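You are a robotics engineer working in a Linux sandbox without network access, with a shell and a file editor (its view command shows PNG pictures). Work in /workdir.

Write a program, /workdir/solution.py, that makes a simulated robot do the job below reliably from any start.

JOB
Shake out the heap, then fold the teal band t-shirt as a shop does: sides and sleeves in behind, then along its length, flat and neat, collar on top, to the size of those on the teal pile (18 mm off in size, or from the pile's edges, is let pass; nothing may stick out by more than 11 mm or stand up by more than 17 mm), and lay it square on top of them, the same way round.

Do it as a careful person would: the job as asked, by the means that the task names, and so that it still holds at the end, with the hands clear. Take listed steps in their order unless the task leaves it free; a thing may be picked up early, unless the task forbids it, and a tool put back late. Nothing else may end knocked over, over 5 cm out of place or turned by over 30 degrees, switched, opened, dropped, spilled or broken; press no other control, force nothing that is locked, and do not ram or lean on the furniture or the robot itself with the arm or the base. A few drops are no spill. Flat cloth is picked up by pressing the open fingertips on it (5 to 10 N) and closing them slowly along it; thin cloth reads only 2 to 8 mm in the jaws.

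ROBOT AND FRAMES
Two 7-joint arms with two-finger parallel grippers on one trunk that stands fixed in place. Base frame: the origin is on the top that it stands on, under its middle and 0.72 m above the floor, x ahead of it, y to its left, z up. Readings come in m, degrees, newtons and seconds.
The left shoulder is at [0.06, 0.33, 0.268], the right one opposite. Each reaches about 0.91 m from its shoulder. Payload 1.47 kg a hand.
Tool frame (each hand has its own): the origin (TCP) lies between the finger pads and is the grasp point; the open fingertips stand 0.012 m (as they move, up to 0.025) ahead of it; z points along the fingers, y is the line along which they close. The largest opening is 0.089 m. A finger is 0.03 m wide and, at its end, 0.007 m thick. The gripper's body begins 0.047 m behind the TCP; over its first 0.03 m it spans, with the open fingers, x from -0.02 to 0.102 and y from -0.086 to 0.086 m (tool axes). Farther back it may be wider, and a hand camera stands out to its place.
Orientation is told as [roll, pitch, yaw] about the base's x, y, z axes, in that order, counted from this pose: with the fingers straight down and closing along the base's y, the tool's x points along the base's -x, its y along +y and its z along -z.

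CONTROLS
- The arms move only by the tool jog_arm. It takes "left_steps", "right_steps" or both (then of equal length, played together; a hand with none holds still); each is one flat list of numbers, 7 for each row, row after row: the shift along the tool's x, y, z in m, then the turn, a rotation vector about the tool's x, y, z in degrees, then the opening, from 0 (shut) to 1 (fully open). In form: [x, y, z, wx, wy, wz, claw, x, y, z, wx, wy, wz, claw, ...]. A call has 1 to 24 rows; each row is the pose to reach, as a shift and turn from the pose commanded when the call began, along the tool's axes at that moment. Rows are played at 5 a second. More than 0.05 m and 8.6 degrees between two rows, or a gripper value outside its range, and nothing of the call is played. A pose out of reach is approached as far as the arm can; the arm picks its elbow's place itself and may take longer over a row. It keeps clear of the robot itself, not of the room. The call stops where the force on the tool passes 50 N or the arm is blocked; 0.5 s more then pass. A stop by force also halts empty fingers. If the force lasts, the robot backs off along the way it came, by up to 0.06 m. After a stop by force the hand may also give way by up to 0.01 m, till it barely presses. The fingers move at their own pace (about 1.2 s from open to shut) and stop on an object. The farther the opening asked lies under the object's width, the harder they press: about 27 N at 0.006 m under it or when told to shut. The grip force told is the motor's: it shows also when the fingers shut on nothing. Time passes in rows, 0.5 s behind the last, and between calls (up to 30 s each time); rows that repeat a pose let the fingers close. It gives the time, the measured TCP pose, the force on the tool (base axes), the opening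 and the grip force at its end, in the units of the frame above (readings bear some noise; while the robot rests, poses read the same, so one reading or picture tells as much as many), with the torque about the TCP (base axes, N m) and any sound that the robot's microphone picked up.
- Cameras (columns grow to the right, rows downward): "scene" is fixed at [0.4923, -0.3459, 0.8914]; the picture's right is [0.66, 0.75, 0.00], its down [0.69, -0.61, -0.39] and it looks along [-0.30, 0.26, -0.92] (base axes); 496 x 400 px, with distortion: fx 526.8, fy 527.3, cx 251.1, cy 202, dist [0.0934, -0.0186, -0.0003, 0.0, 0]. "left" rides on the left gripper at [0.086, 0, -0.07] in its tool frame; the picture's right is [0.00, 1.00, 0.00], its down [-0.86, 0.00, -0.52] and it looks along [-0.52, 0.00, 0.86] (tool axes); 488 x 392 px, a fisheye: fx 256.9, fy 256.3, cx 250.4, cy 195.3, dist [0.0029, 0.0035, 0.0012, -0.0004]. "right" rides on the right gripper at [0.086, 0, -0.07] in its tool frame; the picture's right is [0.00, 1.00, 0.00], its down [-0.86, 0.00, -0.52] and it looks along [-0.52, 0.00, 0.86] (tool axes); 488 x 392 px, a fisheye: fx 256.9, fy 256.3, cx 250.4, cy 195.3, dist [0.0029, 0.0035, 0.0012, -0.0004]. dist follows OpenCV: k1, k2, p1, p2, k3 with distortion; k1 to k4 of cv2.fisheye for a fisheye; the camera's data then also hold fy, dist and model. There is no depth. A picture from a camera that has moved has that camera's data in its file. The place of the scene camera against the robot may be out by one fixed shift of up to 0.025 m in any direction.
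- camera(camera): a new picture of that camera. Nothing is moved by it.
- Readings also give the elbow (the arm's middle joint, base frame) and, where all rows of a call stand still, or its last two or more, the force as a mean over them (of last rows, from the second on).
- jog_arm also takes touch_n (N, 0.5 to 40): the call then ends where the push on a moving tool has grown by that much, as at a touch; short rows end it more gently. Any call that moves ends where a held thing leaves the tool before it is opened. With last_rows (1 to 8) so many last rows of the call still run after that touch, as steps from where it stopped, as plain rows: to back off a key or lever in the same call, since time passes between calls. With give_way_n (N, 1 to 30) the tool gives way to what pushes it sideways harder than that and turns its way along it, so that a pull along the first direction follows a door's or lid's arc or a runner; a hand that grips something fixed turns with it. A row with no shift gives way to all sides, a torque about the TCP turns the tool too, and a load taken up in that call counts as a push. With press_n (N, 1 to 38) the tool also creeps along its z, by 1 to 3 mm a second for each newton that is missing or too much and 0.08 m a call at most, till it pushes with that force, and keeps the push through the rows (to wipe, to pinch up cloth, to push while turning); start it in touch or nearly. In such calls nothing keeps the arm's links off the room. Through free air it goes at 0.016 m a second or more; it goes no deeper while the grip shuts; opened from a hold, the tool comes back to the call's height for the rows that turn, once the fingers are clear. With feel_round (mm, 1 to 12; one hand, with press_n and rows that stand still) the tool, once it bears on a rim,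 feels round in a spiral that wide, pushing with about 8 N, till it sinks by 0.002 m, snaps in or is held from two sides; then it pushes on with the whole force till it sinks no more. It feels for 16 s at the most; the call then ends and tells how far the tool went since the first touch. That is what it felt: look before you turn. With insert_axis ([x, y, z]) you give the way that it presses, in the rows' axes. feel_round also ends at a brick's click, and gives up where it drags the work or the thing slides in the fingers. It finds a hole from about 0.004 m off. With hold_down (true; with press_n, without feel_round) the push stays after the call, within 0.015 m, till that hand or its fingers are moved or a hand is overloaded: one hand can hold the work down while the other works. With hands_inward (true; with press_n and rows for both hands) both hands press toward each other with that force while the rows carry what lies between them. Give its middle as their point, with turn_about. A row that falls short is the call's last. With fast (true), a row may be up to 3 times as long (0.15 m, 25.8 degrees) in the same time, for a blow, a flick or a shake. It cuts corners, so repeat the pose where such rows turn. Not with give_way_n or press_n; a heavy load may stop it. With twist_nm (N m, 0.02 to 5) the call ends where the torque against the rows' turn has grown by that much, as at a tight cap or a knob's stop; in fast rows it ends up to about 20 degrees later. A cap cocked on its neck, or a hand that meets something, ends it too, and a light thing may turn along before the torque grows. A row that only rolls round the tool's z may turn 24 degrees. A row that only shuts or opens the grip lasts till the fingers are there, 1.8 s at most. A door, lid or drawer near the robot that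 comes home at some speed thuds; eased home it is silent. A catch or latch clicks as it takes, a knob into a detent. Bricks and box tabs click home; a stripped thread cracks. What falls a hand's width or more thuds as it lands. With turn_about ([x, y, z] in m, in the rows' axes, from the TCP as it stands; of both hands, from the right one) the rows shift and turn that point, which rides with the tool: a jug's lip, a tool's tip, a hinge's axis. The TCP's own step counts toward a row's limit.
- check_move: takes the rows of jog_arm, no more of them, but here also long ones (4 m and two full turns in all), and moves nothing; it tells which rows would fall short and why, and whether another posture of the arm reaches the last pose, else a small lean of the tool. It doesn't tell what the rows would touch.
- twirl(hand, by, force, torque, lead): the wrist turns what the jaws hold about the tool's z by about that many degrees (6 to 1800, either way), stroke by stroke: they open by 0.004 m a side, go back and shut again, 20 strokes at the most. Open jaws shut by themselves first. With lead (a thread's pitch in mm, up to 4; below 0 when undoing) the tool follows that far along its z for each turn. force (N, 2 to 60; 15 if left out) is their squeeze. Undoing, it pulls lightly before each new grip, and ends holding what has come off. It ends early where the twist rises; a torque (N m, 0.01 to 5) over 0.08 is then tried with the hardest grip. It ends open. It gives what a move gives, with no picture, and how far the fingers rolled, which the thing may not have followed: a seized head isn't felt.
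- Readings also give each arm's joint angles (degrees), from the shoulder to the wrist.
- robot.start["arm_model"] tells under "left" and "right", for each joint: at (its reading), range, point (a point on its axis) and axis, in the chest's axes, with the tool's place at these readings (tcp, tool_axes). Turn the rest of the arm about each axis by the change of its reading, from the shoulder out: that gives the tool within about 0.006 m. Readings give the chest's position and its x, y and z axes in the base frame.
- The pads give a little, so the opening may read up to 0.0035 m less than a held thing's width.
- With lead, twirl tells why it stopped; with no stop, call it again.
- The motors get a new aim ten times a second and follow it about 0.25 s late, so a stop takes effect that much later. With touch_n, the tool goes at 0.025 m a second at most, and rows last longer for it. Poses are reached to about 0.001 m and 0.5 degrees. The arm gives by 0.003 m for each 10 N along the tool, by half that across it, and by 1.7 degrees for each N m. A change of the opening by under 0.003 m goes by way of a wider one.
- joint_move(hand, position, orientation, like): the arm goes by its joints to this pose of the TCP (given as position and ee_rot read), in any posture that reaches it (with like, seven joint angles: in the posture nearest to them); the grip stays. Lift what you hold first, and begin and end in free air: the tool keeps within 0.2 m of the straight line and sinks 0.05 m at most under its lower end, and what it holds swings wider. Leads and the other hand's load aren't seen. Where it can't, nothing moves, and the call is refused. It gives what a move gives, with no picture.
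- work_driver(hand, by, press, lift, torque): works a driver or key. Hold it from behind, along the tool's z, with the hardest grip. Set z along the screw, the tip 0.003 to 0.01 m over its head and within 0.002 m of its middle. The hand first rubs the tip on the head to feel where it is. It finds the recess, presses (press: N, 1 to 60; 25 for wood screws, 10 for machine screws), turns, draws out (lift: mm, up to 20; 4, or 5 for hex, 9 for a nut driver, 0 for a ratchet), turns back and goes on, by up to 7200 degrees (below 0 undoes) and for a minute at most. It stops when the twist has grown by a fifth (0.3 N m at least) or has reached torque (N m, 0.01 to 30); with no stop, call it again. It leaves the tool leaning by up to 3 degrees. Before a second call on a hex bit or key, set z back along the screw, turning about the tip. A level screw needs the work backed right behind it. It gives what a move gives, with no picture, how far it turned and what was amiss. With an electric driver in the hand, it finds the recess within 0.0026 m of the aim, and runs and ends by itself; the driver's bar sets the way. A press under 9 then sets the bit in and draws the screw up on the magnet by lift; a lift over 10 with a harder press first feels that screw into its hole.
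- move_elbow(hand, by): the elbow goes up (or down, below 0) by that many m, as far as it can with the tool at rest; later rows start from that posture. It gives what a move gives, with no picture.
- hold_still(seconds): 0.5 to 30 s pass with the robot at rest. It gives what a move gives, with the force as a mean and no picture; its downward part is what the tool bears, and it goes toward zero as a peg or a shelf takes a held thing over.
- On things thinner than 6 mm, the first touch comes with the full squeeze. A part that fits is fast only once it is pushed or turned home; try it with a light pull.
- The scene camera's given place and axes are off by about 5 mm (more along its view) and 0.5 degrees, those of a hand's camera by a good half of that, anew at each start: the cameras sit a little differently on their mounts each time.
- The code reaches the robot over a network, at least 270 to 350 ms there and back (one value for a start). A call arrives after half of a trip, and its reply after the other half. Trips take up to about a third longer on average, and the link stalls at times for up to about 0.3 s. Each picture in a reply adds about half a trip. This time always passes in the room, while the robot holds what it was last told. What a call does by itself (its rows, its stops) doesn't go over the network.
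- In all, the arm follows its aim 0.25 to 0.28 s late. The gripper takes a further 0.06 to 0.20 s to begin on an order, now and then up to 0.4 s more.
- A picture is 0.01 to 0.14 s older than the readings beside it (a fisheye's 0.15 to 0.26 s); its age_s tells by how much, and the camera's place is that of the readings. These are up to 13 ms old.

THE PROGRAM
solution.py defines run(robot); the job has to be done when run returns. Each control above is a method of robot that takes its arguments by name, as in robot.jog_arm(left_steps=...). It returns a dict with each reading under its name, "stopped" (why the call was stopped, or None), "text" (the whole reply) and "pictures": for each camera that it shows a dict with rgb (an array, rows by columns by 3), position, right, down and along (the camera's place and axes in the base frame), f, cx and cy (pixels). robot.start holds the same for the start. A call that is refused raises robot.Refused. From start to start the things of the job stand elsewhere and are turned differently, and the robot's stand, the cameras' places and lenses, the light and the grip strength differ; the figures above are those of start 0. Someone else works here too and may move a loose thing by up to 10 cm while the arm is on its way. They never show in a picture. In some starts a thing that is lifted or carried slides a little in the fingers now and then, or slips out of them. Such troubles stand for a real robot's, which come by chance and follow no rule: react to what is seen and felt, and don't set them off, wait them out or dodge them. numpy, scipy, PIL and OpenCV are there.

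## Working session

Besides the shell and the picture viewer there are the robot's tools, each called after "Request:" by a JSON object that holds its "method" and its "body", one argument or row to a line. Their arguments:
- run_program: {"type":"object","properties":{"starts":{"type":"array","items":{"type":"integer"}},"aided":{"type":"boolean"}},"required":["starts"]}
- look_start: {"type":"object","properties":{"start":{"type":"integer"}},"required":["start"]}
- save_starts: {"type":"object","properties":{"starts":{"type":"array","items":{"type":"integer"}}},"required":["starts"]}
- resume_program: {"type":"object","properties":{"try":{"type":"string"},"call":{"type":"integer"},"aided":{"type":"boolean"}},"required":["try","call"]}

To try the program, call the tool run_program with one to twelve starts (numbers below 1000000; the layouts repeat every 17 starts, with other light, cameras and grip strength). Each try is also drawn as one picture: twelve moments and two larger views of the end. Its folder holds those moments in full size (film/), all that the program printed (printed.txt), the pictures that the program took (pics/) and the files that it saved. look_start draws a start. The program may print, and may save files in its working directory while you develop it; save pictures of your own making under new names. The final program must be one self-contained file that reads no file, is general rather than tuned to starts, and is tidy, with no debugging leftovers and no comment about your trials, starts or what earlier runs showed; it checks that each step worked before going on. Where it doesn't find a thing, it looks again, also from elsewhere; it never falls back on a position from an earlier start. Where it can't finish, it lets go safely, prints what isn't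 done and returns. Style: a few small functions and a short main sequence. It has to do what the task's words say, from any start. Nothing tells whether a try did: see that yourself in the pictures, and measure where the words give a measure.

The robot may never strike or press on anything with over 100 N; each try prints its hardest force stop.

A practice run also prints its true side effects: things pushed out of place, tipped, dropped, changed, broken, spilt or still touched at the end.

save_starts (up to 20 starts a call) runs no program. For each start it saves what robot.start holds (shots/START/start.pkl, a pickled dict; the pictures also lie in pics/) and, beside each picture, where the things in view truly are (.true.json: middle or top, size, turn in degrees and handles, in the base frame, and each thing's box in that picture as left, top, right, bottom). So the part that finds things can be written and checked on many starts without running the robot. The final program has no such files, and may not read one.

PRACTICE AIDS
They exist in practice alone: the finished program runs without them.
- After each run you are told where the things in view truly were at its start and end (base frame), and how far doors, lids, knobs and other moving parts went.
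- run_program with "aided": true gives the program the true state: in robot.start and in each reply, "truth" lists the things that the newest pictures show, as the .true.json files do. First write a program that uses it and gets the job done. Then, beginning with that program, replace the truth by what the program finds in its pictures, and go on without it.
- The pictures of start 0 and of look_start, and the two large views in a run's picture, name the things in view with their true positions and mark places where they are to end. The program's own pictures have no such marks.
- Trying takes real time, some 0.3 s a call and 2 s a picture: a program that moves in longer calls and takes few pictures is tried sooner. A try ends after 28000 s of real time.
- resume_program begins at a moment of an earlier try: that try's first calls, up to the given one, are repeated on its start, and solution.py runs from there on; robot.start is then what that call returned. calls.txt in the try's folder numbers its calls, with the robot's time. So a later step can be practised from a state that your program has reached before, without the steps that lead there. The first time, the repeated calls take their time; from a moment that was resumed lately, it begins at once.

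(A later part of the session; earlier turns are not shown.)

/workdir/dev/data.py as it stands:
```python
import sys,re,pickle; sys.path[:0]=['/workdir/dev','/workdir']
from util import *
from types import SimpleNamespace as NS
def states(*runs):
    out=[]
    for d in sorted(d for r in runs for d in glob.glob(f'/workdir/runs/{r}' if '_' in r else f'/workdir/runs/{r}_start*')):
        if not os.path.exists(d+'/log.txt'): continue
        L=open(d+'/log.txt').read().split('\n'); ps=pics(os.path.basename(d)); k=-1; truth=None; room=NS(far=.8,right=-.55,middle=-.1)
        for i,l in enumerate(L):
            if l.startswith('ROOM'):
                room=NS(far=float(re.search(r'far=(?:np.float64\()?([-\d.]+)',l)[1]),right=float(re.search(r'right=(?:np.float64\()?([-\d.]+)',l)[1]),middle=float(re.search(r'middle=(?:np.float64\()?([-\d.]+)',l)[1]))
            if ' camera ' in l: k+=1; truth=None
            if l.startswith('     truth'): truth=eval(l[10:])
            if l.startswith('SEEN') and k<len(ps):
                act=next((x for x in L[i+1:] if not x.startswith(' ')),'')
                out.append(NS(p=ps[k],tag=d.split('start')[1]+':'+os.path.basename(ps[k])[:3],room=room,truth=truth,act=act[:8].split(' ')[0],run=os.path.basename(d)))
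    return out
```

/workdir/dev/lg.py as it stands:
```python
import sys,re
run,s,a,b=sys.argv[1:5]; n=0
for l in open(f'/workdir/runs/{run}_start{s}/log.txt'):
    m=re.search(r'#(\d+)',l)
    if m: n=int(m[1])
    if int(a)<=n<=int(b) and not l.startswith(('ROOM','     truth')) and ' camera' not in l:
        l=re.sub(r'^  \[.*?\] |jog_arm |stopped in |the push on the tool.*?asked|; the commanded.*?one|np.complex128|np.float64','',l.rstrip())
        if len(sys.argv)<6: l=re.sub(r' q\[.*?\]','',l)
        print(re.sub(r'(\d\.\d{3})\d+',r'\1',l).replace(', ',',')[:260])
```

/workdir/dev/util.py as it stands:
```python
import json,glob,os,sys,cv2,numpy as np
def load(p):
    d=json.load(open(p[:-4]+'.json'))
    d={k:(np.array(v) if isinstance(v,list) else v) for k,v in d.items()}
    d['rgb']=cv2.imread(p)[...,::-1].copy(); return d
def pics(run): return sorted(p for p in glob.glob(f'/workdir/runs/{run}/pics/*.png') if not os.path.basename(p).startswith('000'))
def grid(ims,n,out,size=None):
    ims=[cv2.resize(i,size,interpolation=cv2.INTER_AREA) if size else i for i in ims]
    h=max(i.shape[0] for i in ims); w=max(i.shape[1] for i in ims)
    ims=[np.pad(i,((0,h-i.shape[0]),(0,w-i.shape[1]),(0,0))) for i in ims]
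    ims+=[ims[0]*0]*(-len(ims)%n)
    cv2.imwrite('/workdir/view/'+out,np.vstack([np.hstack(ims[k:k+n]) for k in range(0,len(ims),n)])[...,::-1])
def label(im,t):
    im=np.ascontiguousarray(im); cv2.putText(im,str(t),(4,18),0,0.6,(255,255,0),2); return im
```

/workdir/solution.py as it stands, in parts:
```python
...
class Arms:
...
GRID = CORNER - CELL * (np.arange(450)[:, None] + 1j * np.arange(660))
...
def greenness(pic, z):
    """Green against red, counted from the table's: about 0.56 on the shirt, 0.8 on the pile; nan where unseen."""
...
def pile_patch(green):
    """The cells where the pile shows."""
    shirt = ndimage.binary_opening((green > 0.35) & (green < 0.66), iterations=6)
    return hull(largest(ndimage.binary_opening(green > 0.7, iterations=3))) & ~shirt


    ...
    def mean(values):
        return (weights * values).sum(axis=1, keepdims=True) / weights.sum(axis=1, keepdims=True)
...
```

View /workdir/view/a.png

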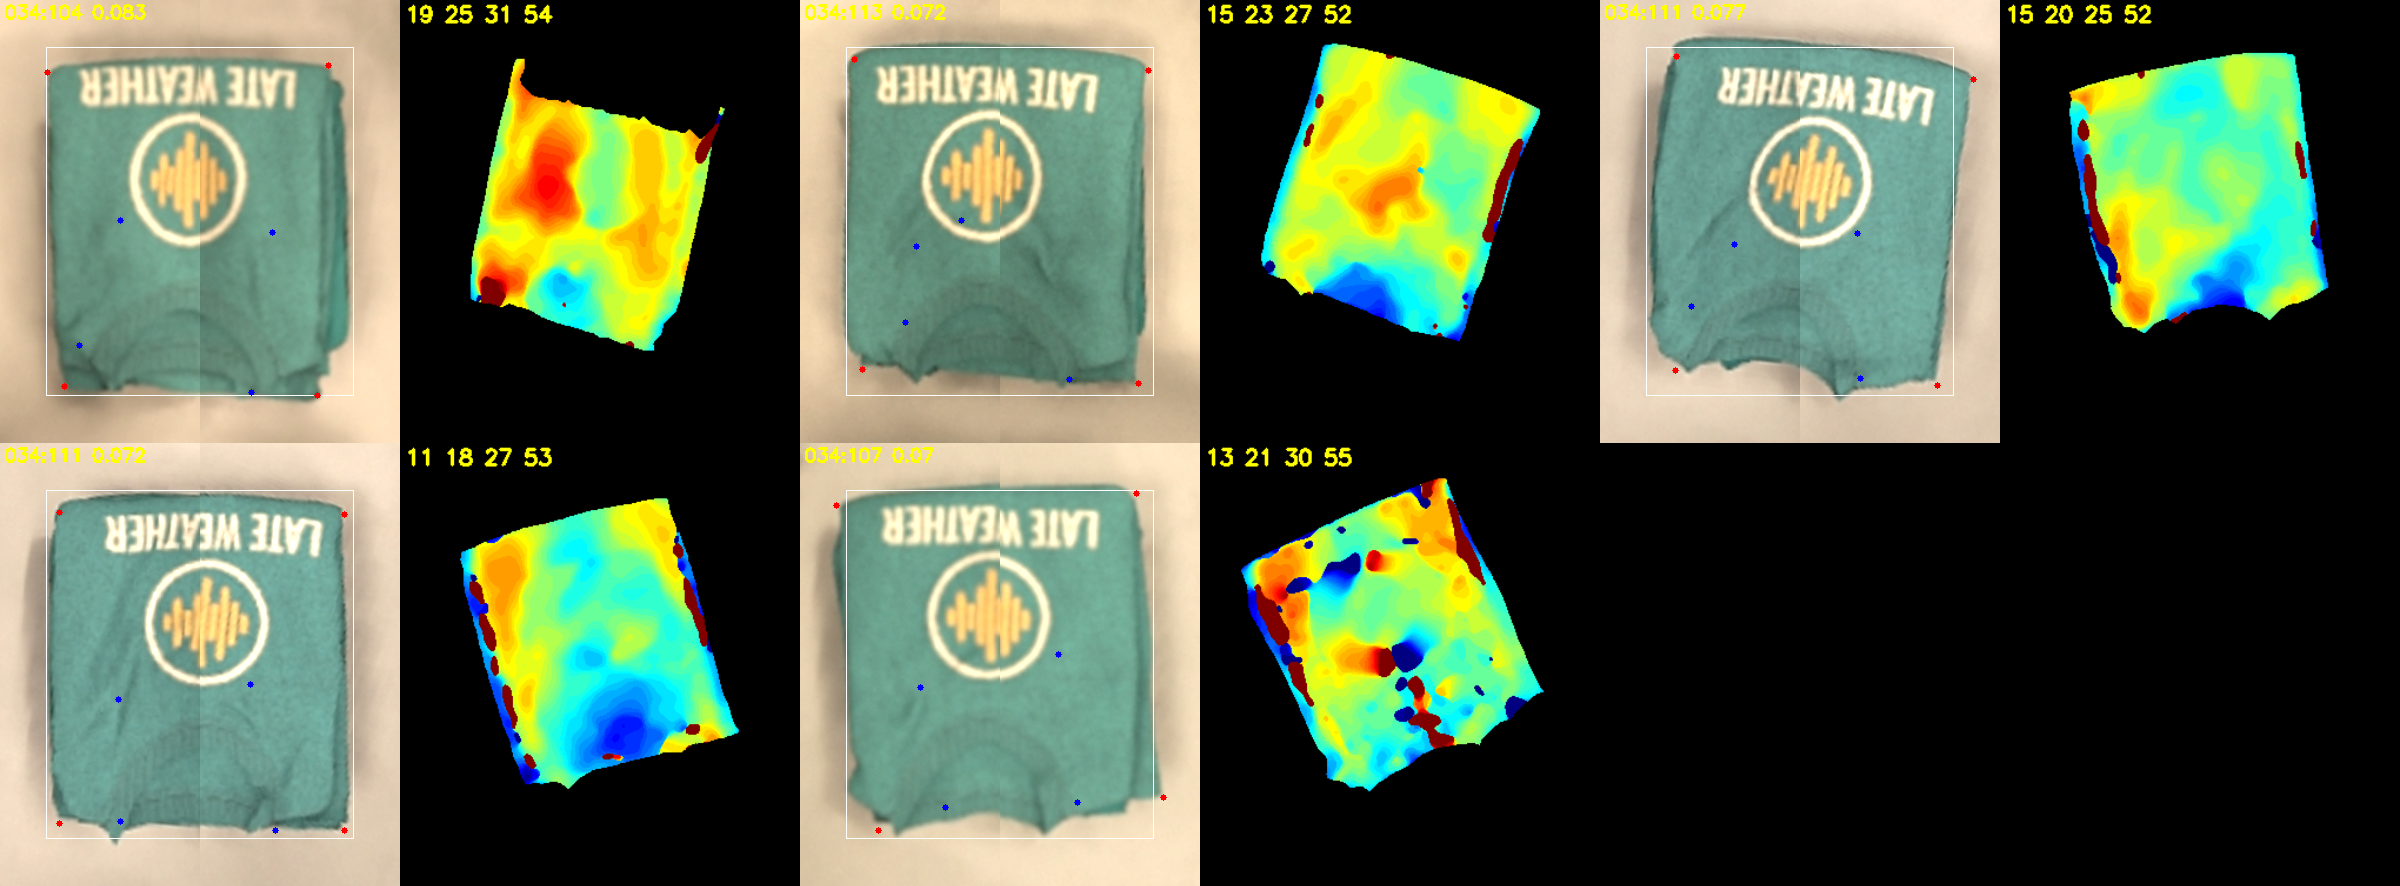

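```bash
cd /workdir; export OMP_NUM_THREADS=1 OPENBLAS_NUM_THREADS=1; python - <<'E'
import sys; sys.path[:0]=['/workdir/dev','/workdir']
from util import *
import solution as S, re
run='034_start110'; ps=pics(run); ts=[re.search(r't=(\S+) #(\d+)',l).group(2) for l in open(f'/workdir/runs/{run}/log.txt') if ' camera ' in l]
for p,t in zip(ps,ts):
    g=S.greenness(load(p),0.031); m=S.pile_patch(g)
    if m.sum()>4000:
        r=cv2.minAreaRect(cv2.findNonZero(m.astype('u1'))); print(t,os.path.basename(p),np.round(S.GRID[m].mean(),3),round(r[2]%90,1),m.sum())
E
python - <<'E'
import re,glob
for d in sorted(glob.glob('/workdir/runs/034_start*/log.txt')):
    best=[]
    for l in open(d):
        for m in re.finditer(r'([LR]) (\[.*?\]) F(\[.*?\])',l):
            F=eval(m[3]); best.append((round(sum(f*f for f in F)**.5),re.search('#\d+',l)[0],m[1],m[2]))
    if best: print(d.split('/')[3],sorted(best)[-3:])
E
python dev/lg.py 034 110 22 45 | cut -c1-200; python dev/lg.py 034 110 102 118 | cut -c1-200
```

```text
3 004_right.png (0.43+0.334j) 3.0 9458
5 006_left.png (0.438+0.347j) 9.5 9690
7 009_left.png (0.438+0.348j) 10.5 9704
12 015_right.png (0.418+0.337j) 3.4 8495
24 032_right.png (0.419+0.338j) 3.0 8638
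32 044_left.png (0.431+0.341j) 9.5 9484
46 062_right.png (0.418+0.337j) 3.6 8423
51 068_right.png (0.418+0.338j) 3.2 8530
64 085_right.png (0.418+0.337j) 3.5 8447
72 096_left.png (0.43+0.341j) 9.0 9465
87 114_right.png (0.417+0.337j) 3.2 8352
103 133_right.png (0.418+0.338j) 3.2 8495
123 157_right.png (0.417+0.337j) 4.1 8454
137 173_right.png (0.418+0.338j) 2.6 8446
145 182_left.png (0.431+0.342j) 9.5 9559
160 199_right.png (0.418+0.338j) 4.1 8450
165 204_right.png (0.418+0.338j) 3.6 8466
178 219_right.png (0.419+0.338j) 5.2 8543
186 228_left.png (0.432+0.342j) 10.2 9560
201 244_right.png (0.417+0.338j) 2.7 8418
217 261_right.png (0.417+0.337j) 3.6 8407
233 279_right.png (0.418+0.339j) 3.2 8445
249 296_right.png (0.417+0.337j) 3.2 8349
265 314_right.png (0.413+0.34j) 9.9 8554
281 331_right.png (0.409+0.34j) 14.0 8510
297 348_right.png (0.409+0.34j) 14.0 8432
308 359_right.png (0.408+0.34j) 12.8 8260
315 367_left.png (0.425+0.34j) 15.4 9300
326 378_left.png (0.429+0.348j) 19.4 9624
333 386_left.png (0.425+0.338j) 15.4 9356
334 387_left.png (0.426+0.339j) 14.7 9347
034_start102 [(10, '#217', 'R', '[0.4031, -0.3685, 0.0271]'), (12, '#112', 'R', '[0.2375, -0.1457, 0.0312]'), (13, '#278', 'R', '[0.2295, -0.1538, 0.0318]')]
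034_start104 [(8, '#35', 'L', '[0.318, 0.0184, 0.0285]'), (9, '#112', 'L', '[0.3984, -0.1559, 0.0317]'), (11, '#112', 'R', '[0.2278, -0.1489, 0.0316]')]
034_start106 [(8, '#53', 'R', '[0.4873, -0.2651, 0.027]'), (8, '#85', 'L', '[0.4195, 0.0197, 0.0272]'), (15, '#130', 'R', '[0.2272, -0.1536, 0.0332]')]
034_start107 [(8, '#56', 'L', '[0.2219, 0.1603, 0.0274]'), (8, '#92', 'L', '[0.2253, 0.1584, 0.0274]'), (15, '#185', 'R', '[0.2571, -0.1624, 0.0317]')]
034_start108 [(8, '#99', 'R', '[0.4736, -0.2876, 0.0271]'), (10, '#67', 'R', '[0.2254, -0.3163, 0.0333]'), (11, '#144', 'R', '[0.2732, -0.1564, 0.0303]')]
034_start110 [(8, '#55', 'L', '[0.364, 0.0726, 0.029]'), (8, '#75', 'L', '[0.3803, 0.1114, 0.0316]'), (9, '#330', 'R', '[0.2642, -0.1579, 0.0299]')]
034_start111 [(9, '#27', 'R', '[0.2934, -0.1303, 0.0275]'), (11, '#128', 'R', '[0.2671, -0.1534, 0.0313]'), (11, '#320', 'R', '[0.2658, -0.147, 0.0306]')]
034_start113 [(8, '#99', 'L', '[0.4766, 0.0892, 0.0269]'), (8, '#99', 'R', '[0.5349, -0.2386, 0.0274]'), (12, '#128', 'R', '[0.2228, -0.1486, 0.0313]')]
034_start114 [(8, '#83', 'R', '[0.4211, -0.359, 0.0268]'), (9, '#51', 'R', '[0.2135, -0.3899, 0.0292]'), (14, '#128', 'R', '[0.235, -0.1506, 0.0317]')]
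034_start116 [(9, '#156', 'R', '[0.4576, -0.3051, 0.0275]'), (9, '#92', 'R', '[0.4398, -0.0861, 0.0274]'), (11, '#201', 'R', '[0.274, -0.1496, 0.0308]')]
034_start118 [(9, '#99', 'L', '[0.479, -0.0027, 0.0268]'), (15, '#345', 'R', '[0.2232, -0.1556, 0.0319]'), (16, '#128', 'R', '[0.2361, -0.1597, 0.0311]')]
t=54.0 #22 joint_move    R [0.364,-0.112,0.504] F[0.4,-0.5,-0.2] w89.0
t=55.6 #23 1   L [0.295,0.329,0.424] F[-0.4,-0.3,0.6] w89.0 R [0.365,-0.116,0.503] F[-0.3,0.7,-0.3] w89.0
  area 0.040
t=58.8 #25 joint_move    R [0.418,-0.163,0.294] F[-0.3,-0.6,0.2] w89.0
t=61.3 #26 8   R [0.417,-0.165,0.036] F[0.3,-0.2,-0.4] w40.3
t=68.6 #27 8 {'press_n': 7}  R [0.419,-0.163,0.027] F[-0.3,1.1,6.3] w5.6
t=72.5 #28 15   L [0.295,0.329,0.424] F[-0.5,1.0,-0.3] w89.0 R [0.372,-0.055,0.677] F[0.6,0.0,-1.0] w5.6
t=75.6 #29 4 {'fast': True}  R [0.366,-0.051,0.68] F[-0.3,0.1,-0.5] w5.6
t=80.8 #30 21   R [0.382,-0.266,0.199] F[-0.1,1.2,-1.1] w5.0
t=82.7 #31 5   L [0.343,0.121,0.362] F[-0.4,-0.7,0.1] w89.0
  area 0.047
SETBACK the shirt hangs too short
t=85.5 #33 2   L [0.337,0.127,0.403] F[0.8,0.3,-0.6] w36.0
t=88.5 #34 11   L [0.296,0.329,0.423] F[-0.7,-0.5,-0.3] w88.9 R [0.383,-0.055,0.545] F[0.1,0.2,-0.9] w5.0
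t=91.3 #35 4 {'fast': True}  R [0.384,-0.056,0.535] F[-0.4,-0.2,0.5] w5.0
t=96.5 #36 21   R [0.376,-0.260,0.067] F[0.5,-1.0,-1.1] w5.0
t=98.6 #37 2   L [0.288,0.329,0.463] F[-0.5,0.5,-0.2] w35.9
t=100.5 #38 2   R [0.377,-0.261,0.108] F[0.4,-0.1,-0.1] w35.4
t=105.5 #39 21   L [0.295,0.330,0.423] F[0.2,0.6,-0.1] w88.9 R [0.294,-0.496,0.426] F[-0.1,-0.9,-0.7] w89.0
t=106.6 #40 joint_move    L [0.295,0.330,0.423] F[-0.8,0.7,0.2] w88.9
t=108.0 #41 joint_move    R [0.295,-0.496,0.423] F[0.1,0.6,-0.1] w89.0
t=109.0 #42 1   L [0.295,0.330,0.423] F[0.2,0.7,1.2] w88.9 R [0.295,-0.496,0.423] F[0.3,-0.6,0.4] w89.0
t=110.2 #43 joint_move    L [0.295,0.330,0.423] F[-0.3,0.2,-0.4] w88.9
t=112.6 #44 joint_move    R [0.364,-0.113,0.504] F[0.2,0.6,-0.4] w89.0
t=113.6 #45 1   L [0.295,0.328,0.423] F[-0.2,-0.1,-0.2] w88.9 R [0.366,-0.114,0.503] F[0.4,0.4,-0.2] w89.0
t=259.9 #102 1   L [0.295,0.329,0.424] F[0.1,0.2,0.6] w88.9 R [0.365,-0.114,0.503] F[-0.1,0.1,0.4] w88.4
  area 0.131
SEEN area 0.131 up False {'cost': 0.033,'sign': -1,'axis': (-0.949+0.315j),'out': (0.315+0.949j),'neck': (0.576-0.133j),'top_axis': (-0.982+0.185j),'hem': (0.203+0.160j),'low_axis': (-0.999+0.017j),'s
CORNERS [(0.554-0.216j),(0.214-0.281j)]
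t=262.6 #104 joint_move    R [0.224,-0.255,0.294] F[0.2,0.5,-1.0] w88.4
t=266.9 #105 joint_move    L [0.544,-0.185,0.294] F[-0.8,-0.3,0.0] w88.9
t=270.1 #106 8   L [0.547,-0.189,0.033] F[0.0,-0.4,0.1] w40.3 R [0.228,-0.254,0.036] F[0.0,0.6,0.3] w40.5
t=277.4 #107 8 {'press_n': 7}  L [0.549,-0.190,0.027] F[0.1,1.9,7.1] w4.0 R [0.228,-0.254,0.030] F[-0.7,1.0,5.4] w4.7
t=281.8 #108 17   L [0.451,0.116,0.547] F[0.1,-0.8,-0.4] w4.0 R [0.449,-0.217,0.547] F[0.3,0.4,0.0] w4.2
t=287.0 #109 16 {'touch_n': 2} row 8 (right hand): the held thing left the tool L [0.452,0.219,0.545] F[0.7,-0.1,-0.4] w4.0
SETBACK row 8 (right hand): the held thing left the tool
t=289.1 #110 2   R [0.449,-0.218,0.580] F[-0.1,-1.1,-0.2] w35.7 right hand out of reach,approached as far as the arm can: row 2 (row 2: the arm is stretched; short by 0.005 m and 0.0 degrees)
t=294.2 #111 17   L [0.377,-0.047,0.545] F[0.9,0.9,-0.7] w4.0 R [0.293,-0.496,0.425] F[-0.2,-0.2,0.2] w88.7
t=297.2 #112 4 {'fast': True}  L [0.375,-0.044,0.551] F[-0.3,0.8,-0.7] w4.0
t=303.1 #113 21   L [0.382,0.155,0.051] F[-0.4,0.2,0.6] w4.0
t=305.0 #114 2   L [0.381,0.155,0.091] F[0.5,-0.2,0.8] w35.6
t=307.2 #115 2   R [0.286,-0.490,0.464] F[-0.1,0.3,0.4] w35.6
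t=310.2 #116 11   L [0.291,0.330,0.422] F[-0.3,0.1,-0.1] w88.6 R [0.295,-0.496,0.425] F[-0.2,-0.3,0.2] w88.7
t=311.7 #117 joint_move    L [0.295,0.329,0.423] F[0.5,0.1,0.5] w88.6
t=313.6 #118 joint_move    R [0.296,-0.496,0.423] F[0.8,-0.5,-0.7] w88.7
SHAKE<stdin>:6: SyntaxWarning: invalid escape sequence '\d'
```

```bash
cd /workdir; export OMP_NUM_THREADS=1 OPENBLAS_NUM_THREADS=1; grep ROOM runs/034_start110/log.txt | cut -c1-100; python dev/lg.py 034 110 248 281 | cut -c1-150 | grep -v "joint_move"; cat dev/states.py; python dev/states.py 034 110 114 106 102 118 111
```

```text
ROOM far=0.6490 right=-0.3840 middle=-0.0508 {'centre': (0.4458+0.3457j), 'axis': (0.989-0.1478j), '
t=661.8 #248 1   L [0.295,0.330,0.423] F[-0.3,-0.1,0.5] w88.6 R [0.365,-0.114,0.503] F[0.8,-0.1,-0.2] w88.6
  area 0.131
SEEN area 0.132 up False {'cost': 0.037,'sign': -1,'axis': (0.995-0.093j),'out': (-0.093-0.995j),'neck': (0.194-0.032j),'top_axis': (0.995-0.097j),'he
CORNERS [(0.552-0.198j),(0.224-0.311j)]
t=671.5 #252 8   L [0.538,-0.173,0.032] F[0.5,0.3,0.4] w39.5 R [0.237,-0.301,0.038] F[0.5,-0.4,0.5] w40.4
t=675.5 #253 8 {'press_n': 7}  L [0.539,-0.175,0.027] F[0.5,0.4,7.6] w4.4 R [0.236,-0.301,0.030] F[-0.1,2.0,7.0] w2.5
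t=679.6 #254 16   L [0.452,0.118,0.544] F[0.8,-1.2,0.4] w4.4 R [0.450,-0.210,0.548] F[0.3,0.3,-0.4] w2.5
t=684.2 #255 16 {'touch_n': 2} row 7 (left hand): touch L [0.453,0.199,0.546] F[0.0,-2.6,-0.6] w4.4
t=685.4 #256 2   L [0.449,0.146,0.550] F[-0.5,-1.3,0.3] w4.4 R [0.449,-0.248,0.548] F[-0.1,1.9,-0.5] w2.5
t=688.6 #257 4 {'fast': True}  L [0.449,0.144,0.550] F[0.1,-1.6,-0.7] w4.4 R [0.451,-0.248,0.547] F[0.1,0.9,-0.1] w2.5
t=691.5 #258 6   L [0.680,0.149,0.478] F[0.4,-1.2,0.6] w3.9 R [0.681,-0.249,0.478] F[-0.5,1.3,-0.7] w2.5
t=696.8 #259 18   L [0.222,0.149,0.035] F[0.9,-1.0,0.8] w4.4 R [0.228,-0.244,0.034] F[0.1,0.9,-0.2] w2.5
t=699.4 #260 2   L [0.222,0.149,0.074] F[0.1,0.4,0.0] w35.1 R [0.236,-0.242,0.072] F[-0.2,0.5,0.7] w35.3
t=702.1 #261 5   L [0.223,0.145,0.292] F[-0.4,-0.2,-0.8] w35.1 R [0.232,-0.243,0.293] F[0.5,0.0,-0.2] w35.3
t=708.0 #264 1   L [0.295,0.329,0.423] F[-0.3,-0.2,-0.5] w88.7 R [0.365,-0.114,0.503] F[0.0,-0.3,-0.4] w88.7
  area 0.170
SEEN area 0.171 up True {'cost': 0.010,'sign': 1,'axis': (-0.196+0.980j),'out': (-0.980-0.196j),'neck': (0.461-0.256j),'top_axis': (-0.264+0.964j),'he
SIDE
t=716.0 #268 8   L [0.232,0.156,0.032] F[0.0,1.4,-0.4] w40.2 R [0.342,-0.244,0.034] F[-0.2,-0.3,-0.5] w40.8
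t=723.2 #269 8 {'press_n': 7}  L [0.233,0.155,0.028] F[0.4,-1.5,5.4] w4.4 R [0.345,-0.243,0.027] F[0.0,-0.2,6.6] w4.0
t=726.7 #270 13   L [0.448,0.152,0.478] F[0.6,-0.3,-0.5] w4.4 R [0.449,-0.256,0.478] F[0.9,0.1,-0.6] w4.0
t=729.3 #271 10 {'touch_n': 2} row 3 (left hand): touch L [0.447,0.187,0.478] F[0.1,-2.5,-0.9] w4.4
t=730.4 #272 1   L [0.450,0.165,0.480] F[-0.1,-1.0,-0.4] w4.4 R [0.448,-0.265,0.477] F[0.1,-0.4,-1.1] w4.0
t=732.3 #273 4 {'fast': True}  L [0.446,0.166,0.478] F[0.6,-0.6,-0.9] w4.4 R [0.449,-0.264,0.481] F[0.9,-0.8,0.2] w4.0
t=735.2 #274 6   L [0.685,0.170,0.413] F[-0.4,-0.5,-0.4] w4.4 R [0.684,-0.264,0.410] F[0.6,0.5,0.5] w4.0
t=739.9 #275 15   L [0.270,0.168,0.036] F[-0.5,-0.6,0.2] w4.4 R [0.268,-0.265,0.037] F[0.0,0.6,0.0] w4.0
t=741.8 #276 2   L [0.269,0.168,0.076] F[-0.3,-0.3,-0.1] w35.6 R [0.271,-0.265,0.075] F[0.3,0.0,-0.5] w35.3
t=743.6 #277 5   L [0.271,0.170,0.294] F[-1.0,-0.7,0.1] w35.6 R [0.269,-0.267,0.297] F[-0.3,-0.4,-0.8] w35.3
t=749.8 #280 1   L [0.295,0.330,0.424] F[0.1,-0.5,-0.3] w88.5 R [0.365,-0.115,0.504] F[-0.8,-1.1,-0.2] w88.7
  area 0.146
SEEN area 0.146 up True {'cost': 0.006,'sign': -1,'axis': (0.031+0.999j),'out': (0.999-0.031j),'neck': (0.354-0.308j),'top_axis': (0.013+0.999j),'hem'
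SIDE
import sys,re; sys.path[:0]=['/workdir/dev','/workdir']
from m2 import *
import data
run=sys.argv[1]; rows=[]; N=int(os.environ.get('N',6)); skip=int(os.environ.get('SKIP',0))
for s in sys.argv[2:]:
    row=[analyse(st.p,st.room,st.tag+' '+st.act,st.truth) for st in data.states(f'{run}_start{s}')[skip:][:int(os.environ.get('MAX',99))]]
    rows+=[row[k:k+N] for k in range(0,len(row),N)]
n=max(map(len,rows)); w=int(min(400,2000/n))
grid([i for r in rows for i in r+[rows[0][0]*0]*(n-len(r))],n,'a.png',(w,int(w*360/430)))
```

View /workdir/view/a.png

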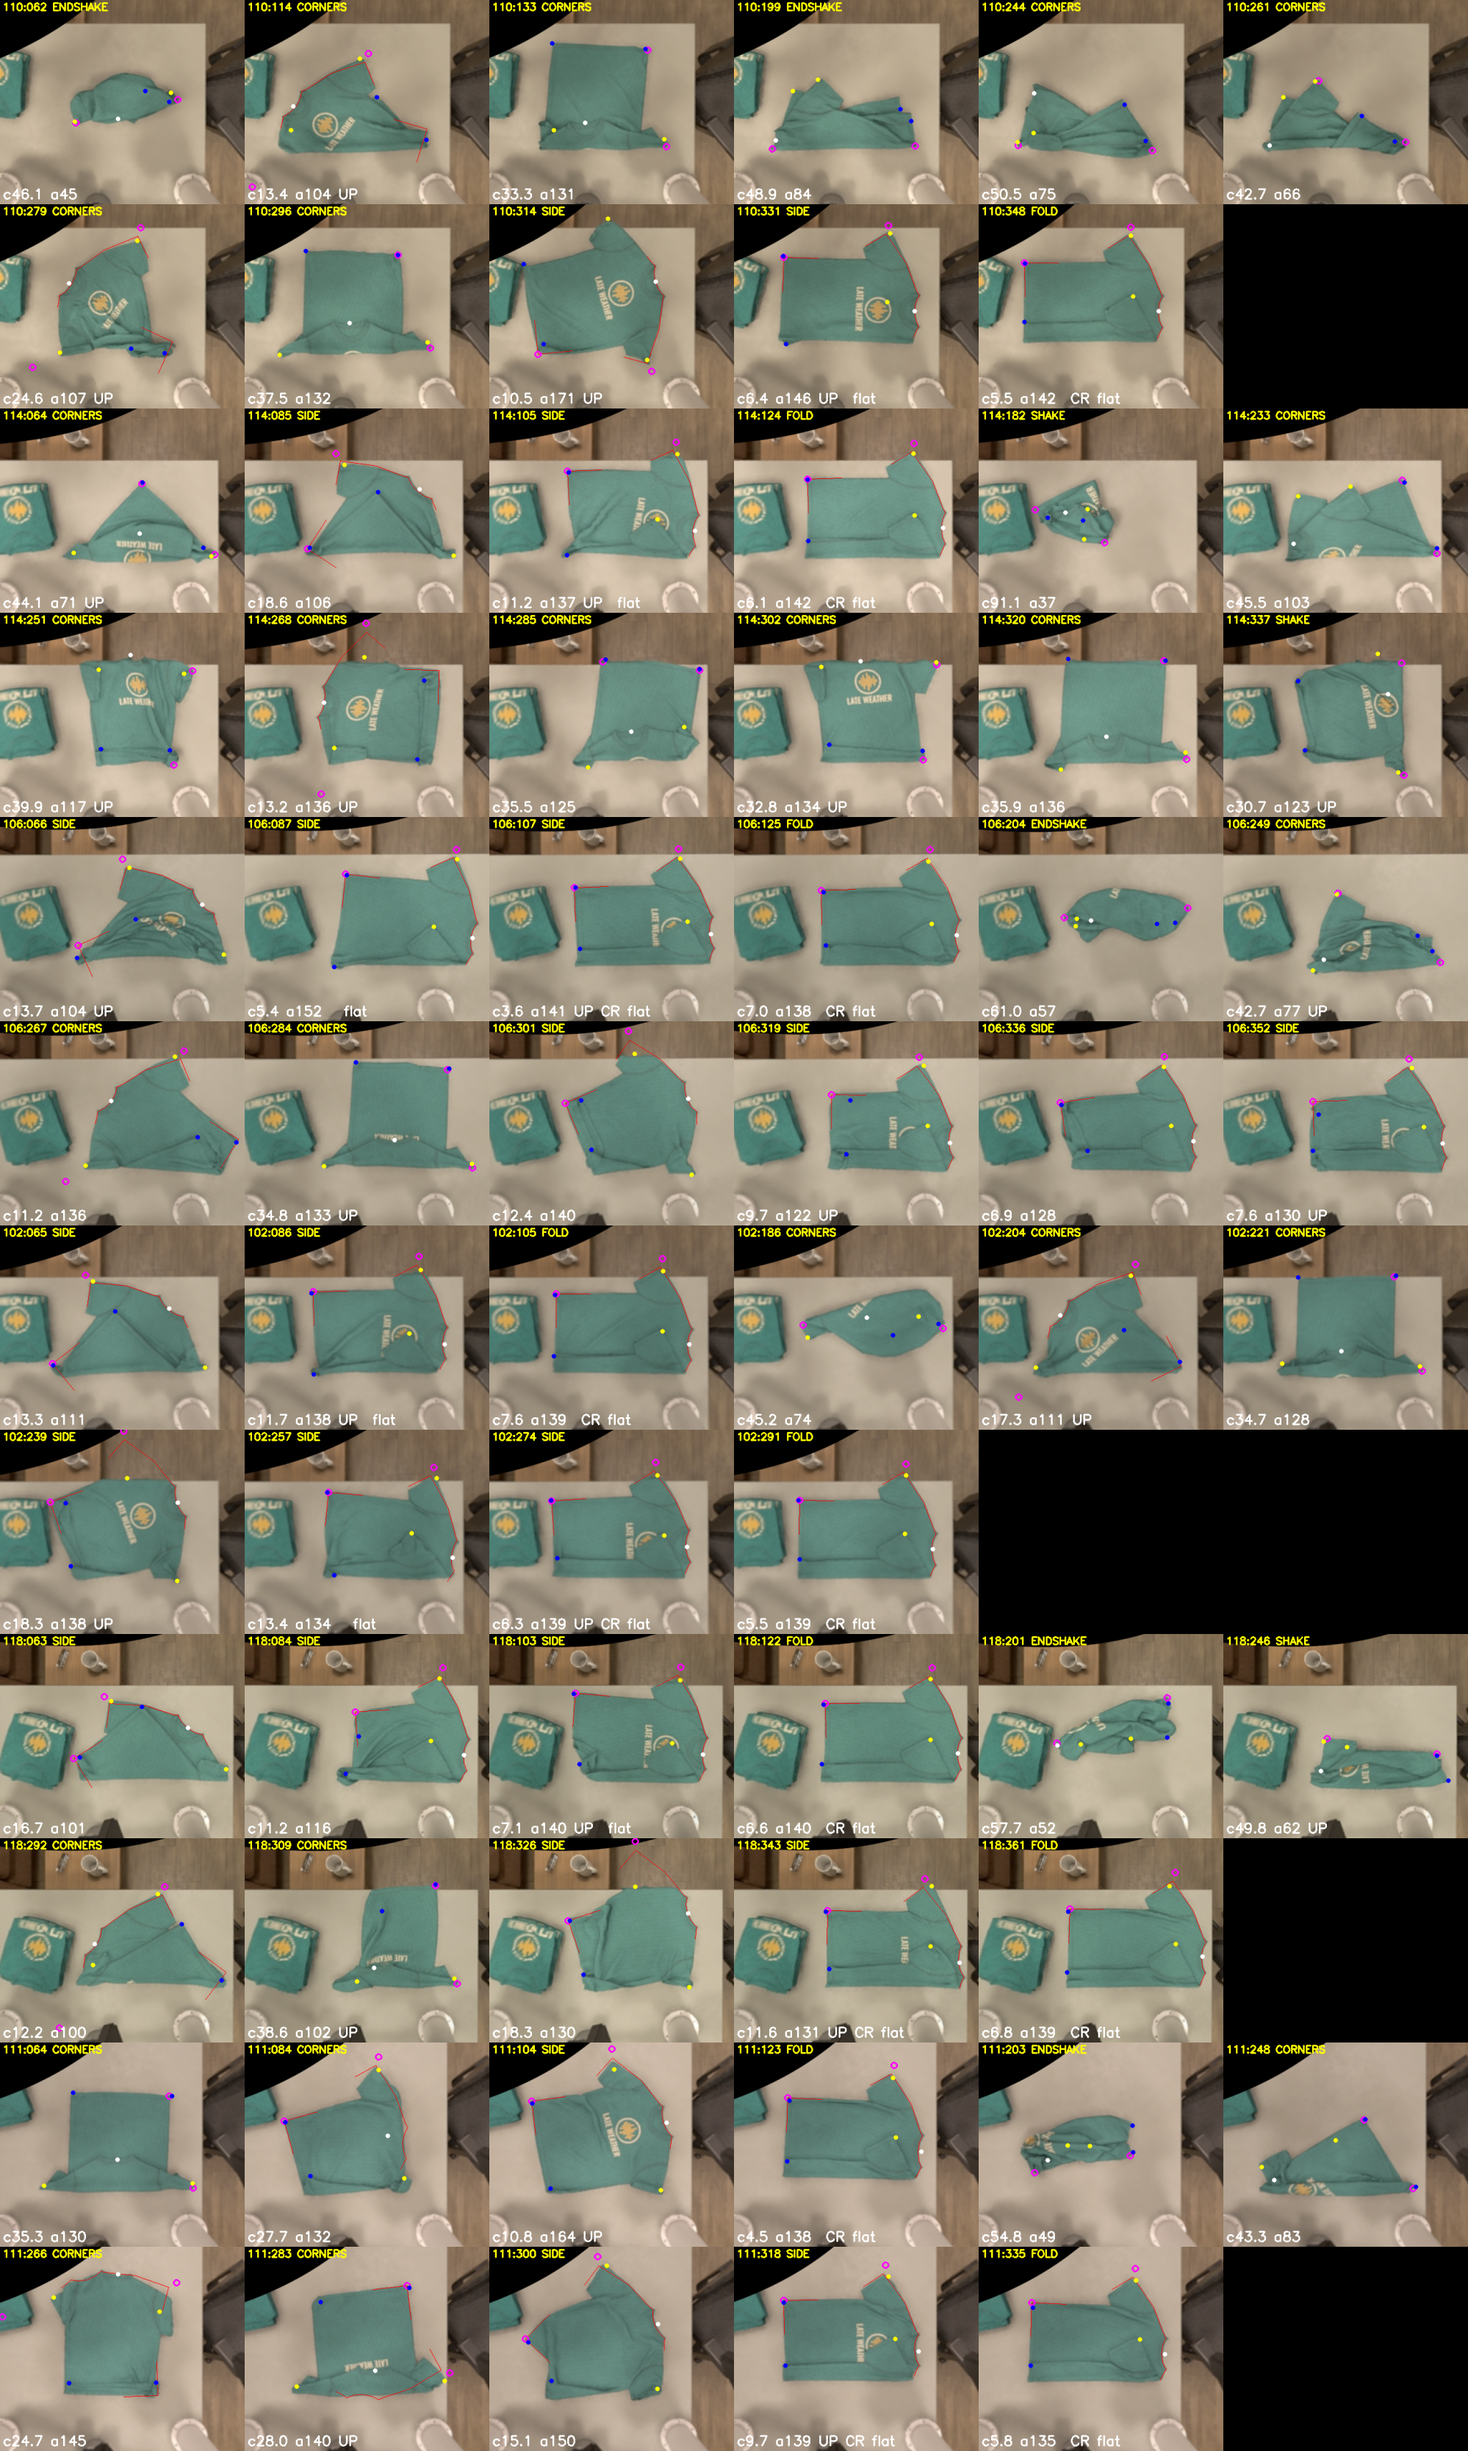

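```bash
cd /workdir; export OMP_NUM_THREADS=1 OPENBLAS_NUM_THREADS=1; cat dev/data.py; grep -n "def gap" -A22 dev/fake.py; sed -n 1,40p dev/holds.py
```

```text
import sys,re,pickle; sys.path[:0]=['/workdir/dev','/workdir']
from util import *
from types import SimpleNamespace as NS
def states(*runs):
    out=[]
    for d in sorted(d for r in runs for d in glob.glob(f'/workdir/runs/{r}' if '_' in r else f'/workdir/runs/{r}_start*')):
        if not os.path.exists(d+'/log.txt'): continue
        L=open(d+'/log.txt').read().split('\n'); ps=pics(os.path.basename(d)); k=-1; truth=None; room=NS(far=.8,right=-.55,middle=-.1)
        for i,l in enumerate(L):
            if l.startswith('ROOM'):
                room=NS(far=float(re.search(r'far=(?:np.float64\()?([-\d.]+)',l)[1]),right=float(re.search(r'right=(?:np.float64\()?([-\d.]+)',l)[1]),middle=float(re.search(r'middle=(?:np.float64\()?([-\d.]+)',l)[1]))
            if ' camera ' in l: k+=1; truth=None
            if l.startswith('     truth'): truth=eval(l[10:])
            if l.startswith('SEEN') and k<len(ps):
                act=next((x for x in L[i+1:] if not x.startswith(' ')),'')
                out.append(NS(p=ps[k],tag=d.split('start')[1]+':'+os.path.basename(ps[k])[:3],room=room,truth=truth,act=act[:8].split(' ')[0],run=os.path.basename(d)))
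    return out
53:def gap(q):
54-    a,b=balls('left',q['left']),balls('right',q['right'])
55-    return (np.linalg.norm(a[:,None,:3]-b[None,:,:3],axis=2)-a[:,None,3]-b[None,:,3]).min()
56-def painter(fn):
57-    def paint(pic):
58-        v,u=np.mgrid[:392,:488]; x=(u-pic['cx'])/pic['f']; y=(v-pic['cy'])/pic['fy']; t=np.hypot(x,y)+1e-9
59-        d=(np.sin(t)/t*x)[...,None]*pic['right']+(np.sin(t)/t*y)[...,None]*pic['down']+np.cos(t)[...,None]*pic['along']
60-        k=-pic['position'][2]/np.minimum(d[...,2],-1e-3); return fn(pic['position'][:2]+d[...,:2]*k[...,None])
61-    return paint
"""Sheet of states with the corners that were really taken and the length of the last hold."""
import sys,re; sys.path[:0]=['/workdir/dev','/workdir']
from m2 import *
import data
def rich(run):
    sts=data.states(run); L=open(f'/workdir/runs/{run}/log.txt').read().split('\n'); k=-1; held=None; taken=None
    for l in L:
        m=re.search(r'L \[([-\d.]+), ([-\d.]+), ([-\d.]+)\].*? w([\d.]+).*R \[([-\d.]+), ([-\d.]+), ([-\d.]+)\].*? w([\d.]+)',l)
        if m:
            v=list(map(float,m.groups())); pq=[complex(v[0],v[1]),complex(v[4],v[5])]
            if v[3]<20 and v[7]<20: held=pq
            if 'press_n' in l and k>=0 and sts[k].taken is None: sts[k].taken=pq
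        if l.startswith('SEEN') and k+1<len(sts): k+=1; sts[k].held=held; sts[k].taken=None
    return sts
if __name__=='__main__':
    rows=[]; a,b=map(int,os.environ.get('R','0,3').split(','))
    for s in sys.argv[2:]:
        for st in (rich(f'{sys.argv[1]}_start{s}')+[None]*20)[a:b]:
            if st is None: rows.append(rows[0]*0); continue
            im=analyse(st.p,st.room,st.tag+' '+st.act[:4]+' h%.0f'%(100*abs(st.held[0]-st.held[1])),st.truth)
            for p in st.taken or (): cv2.drawMarker(im,(px(p)[0]-155,px(p)[1]-60),(0,255,0),1,18,3)
            rows.append(im)
    n=int(os.environ.get('N',9)); w=min(330,2000//n); grid(rows,n,'a.png',(w,int(w*360/430)))
```

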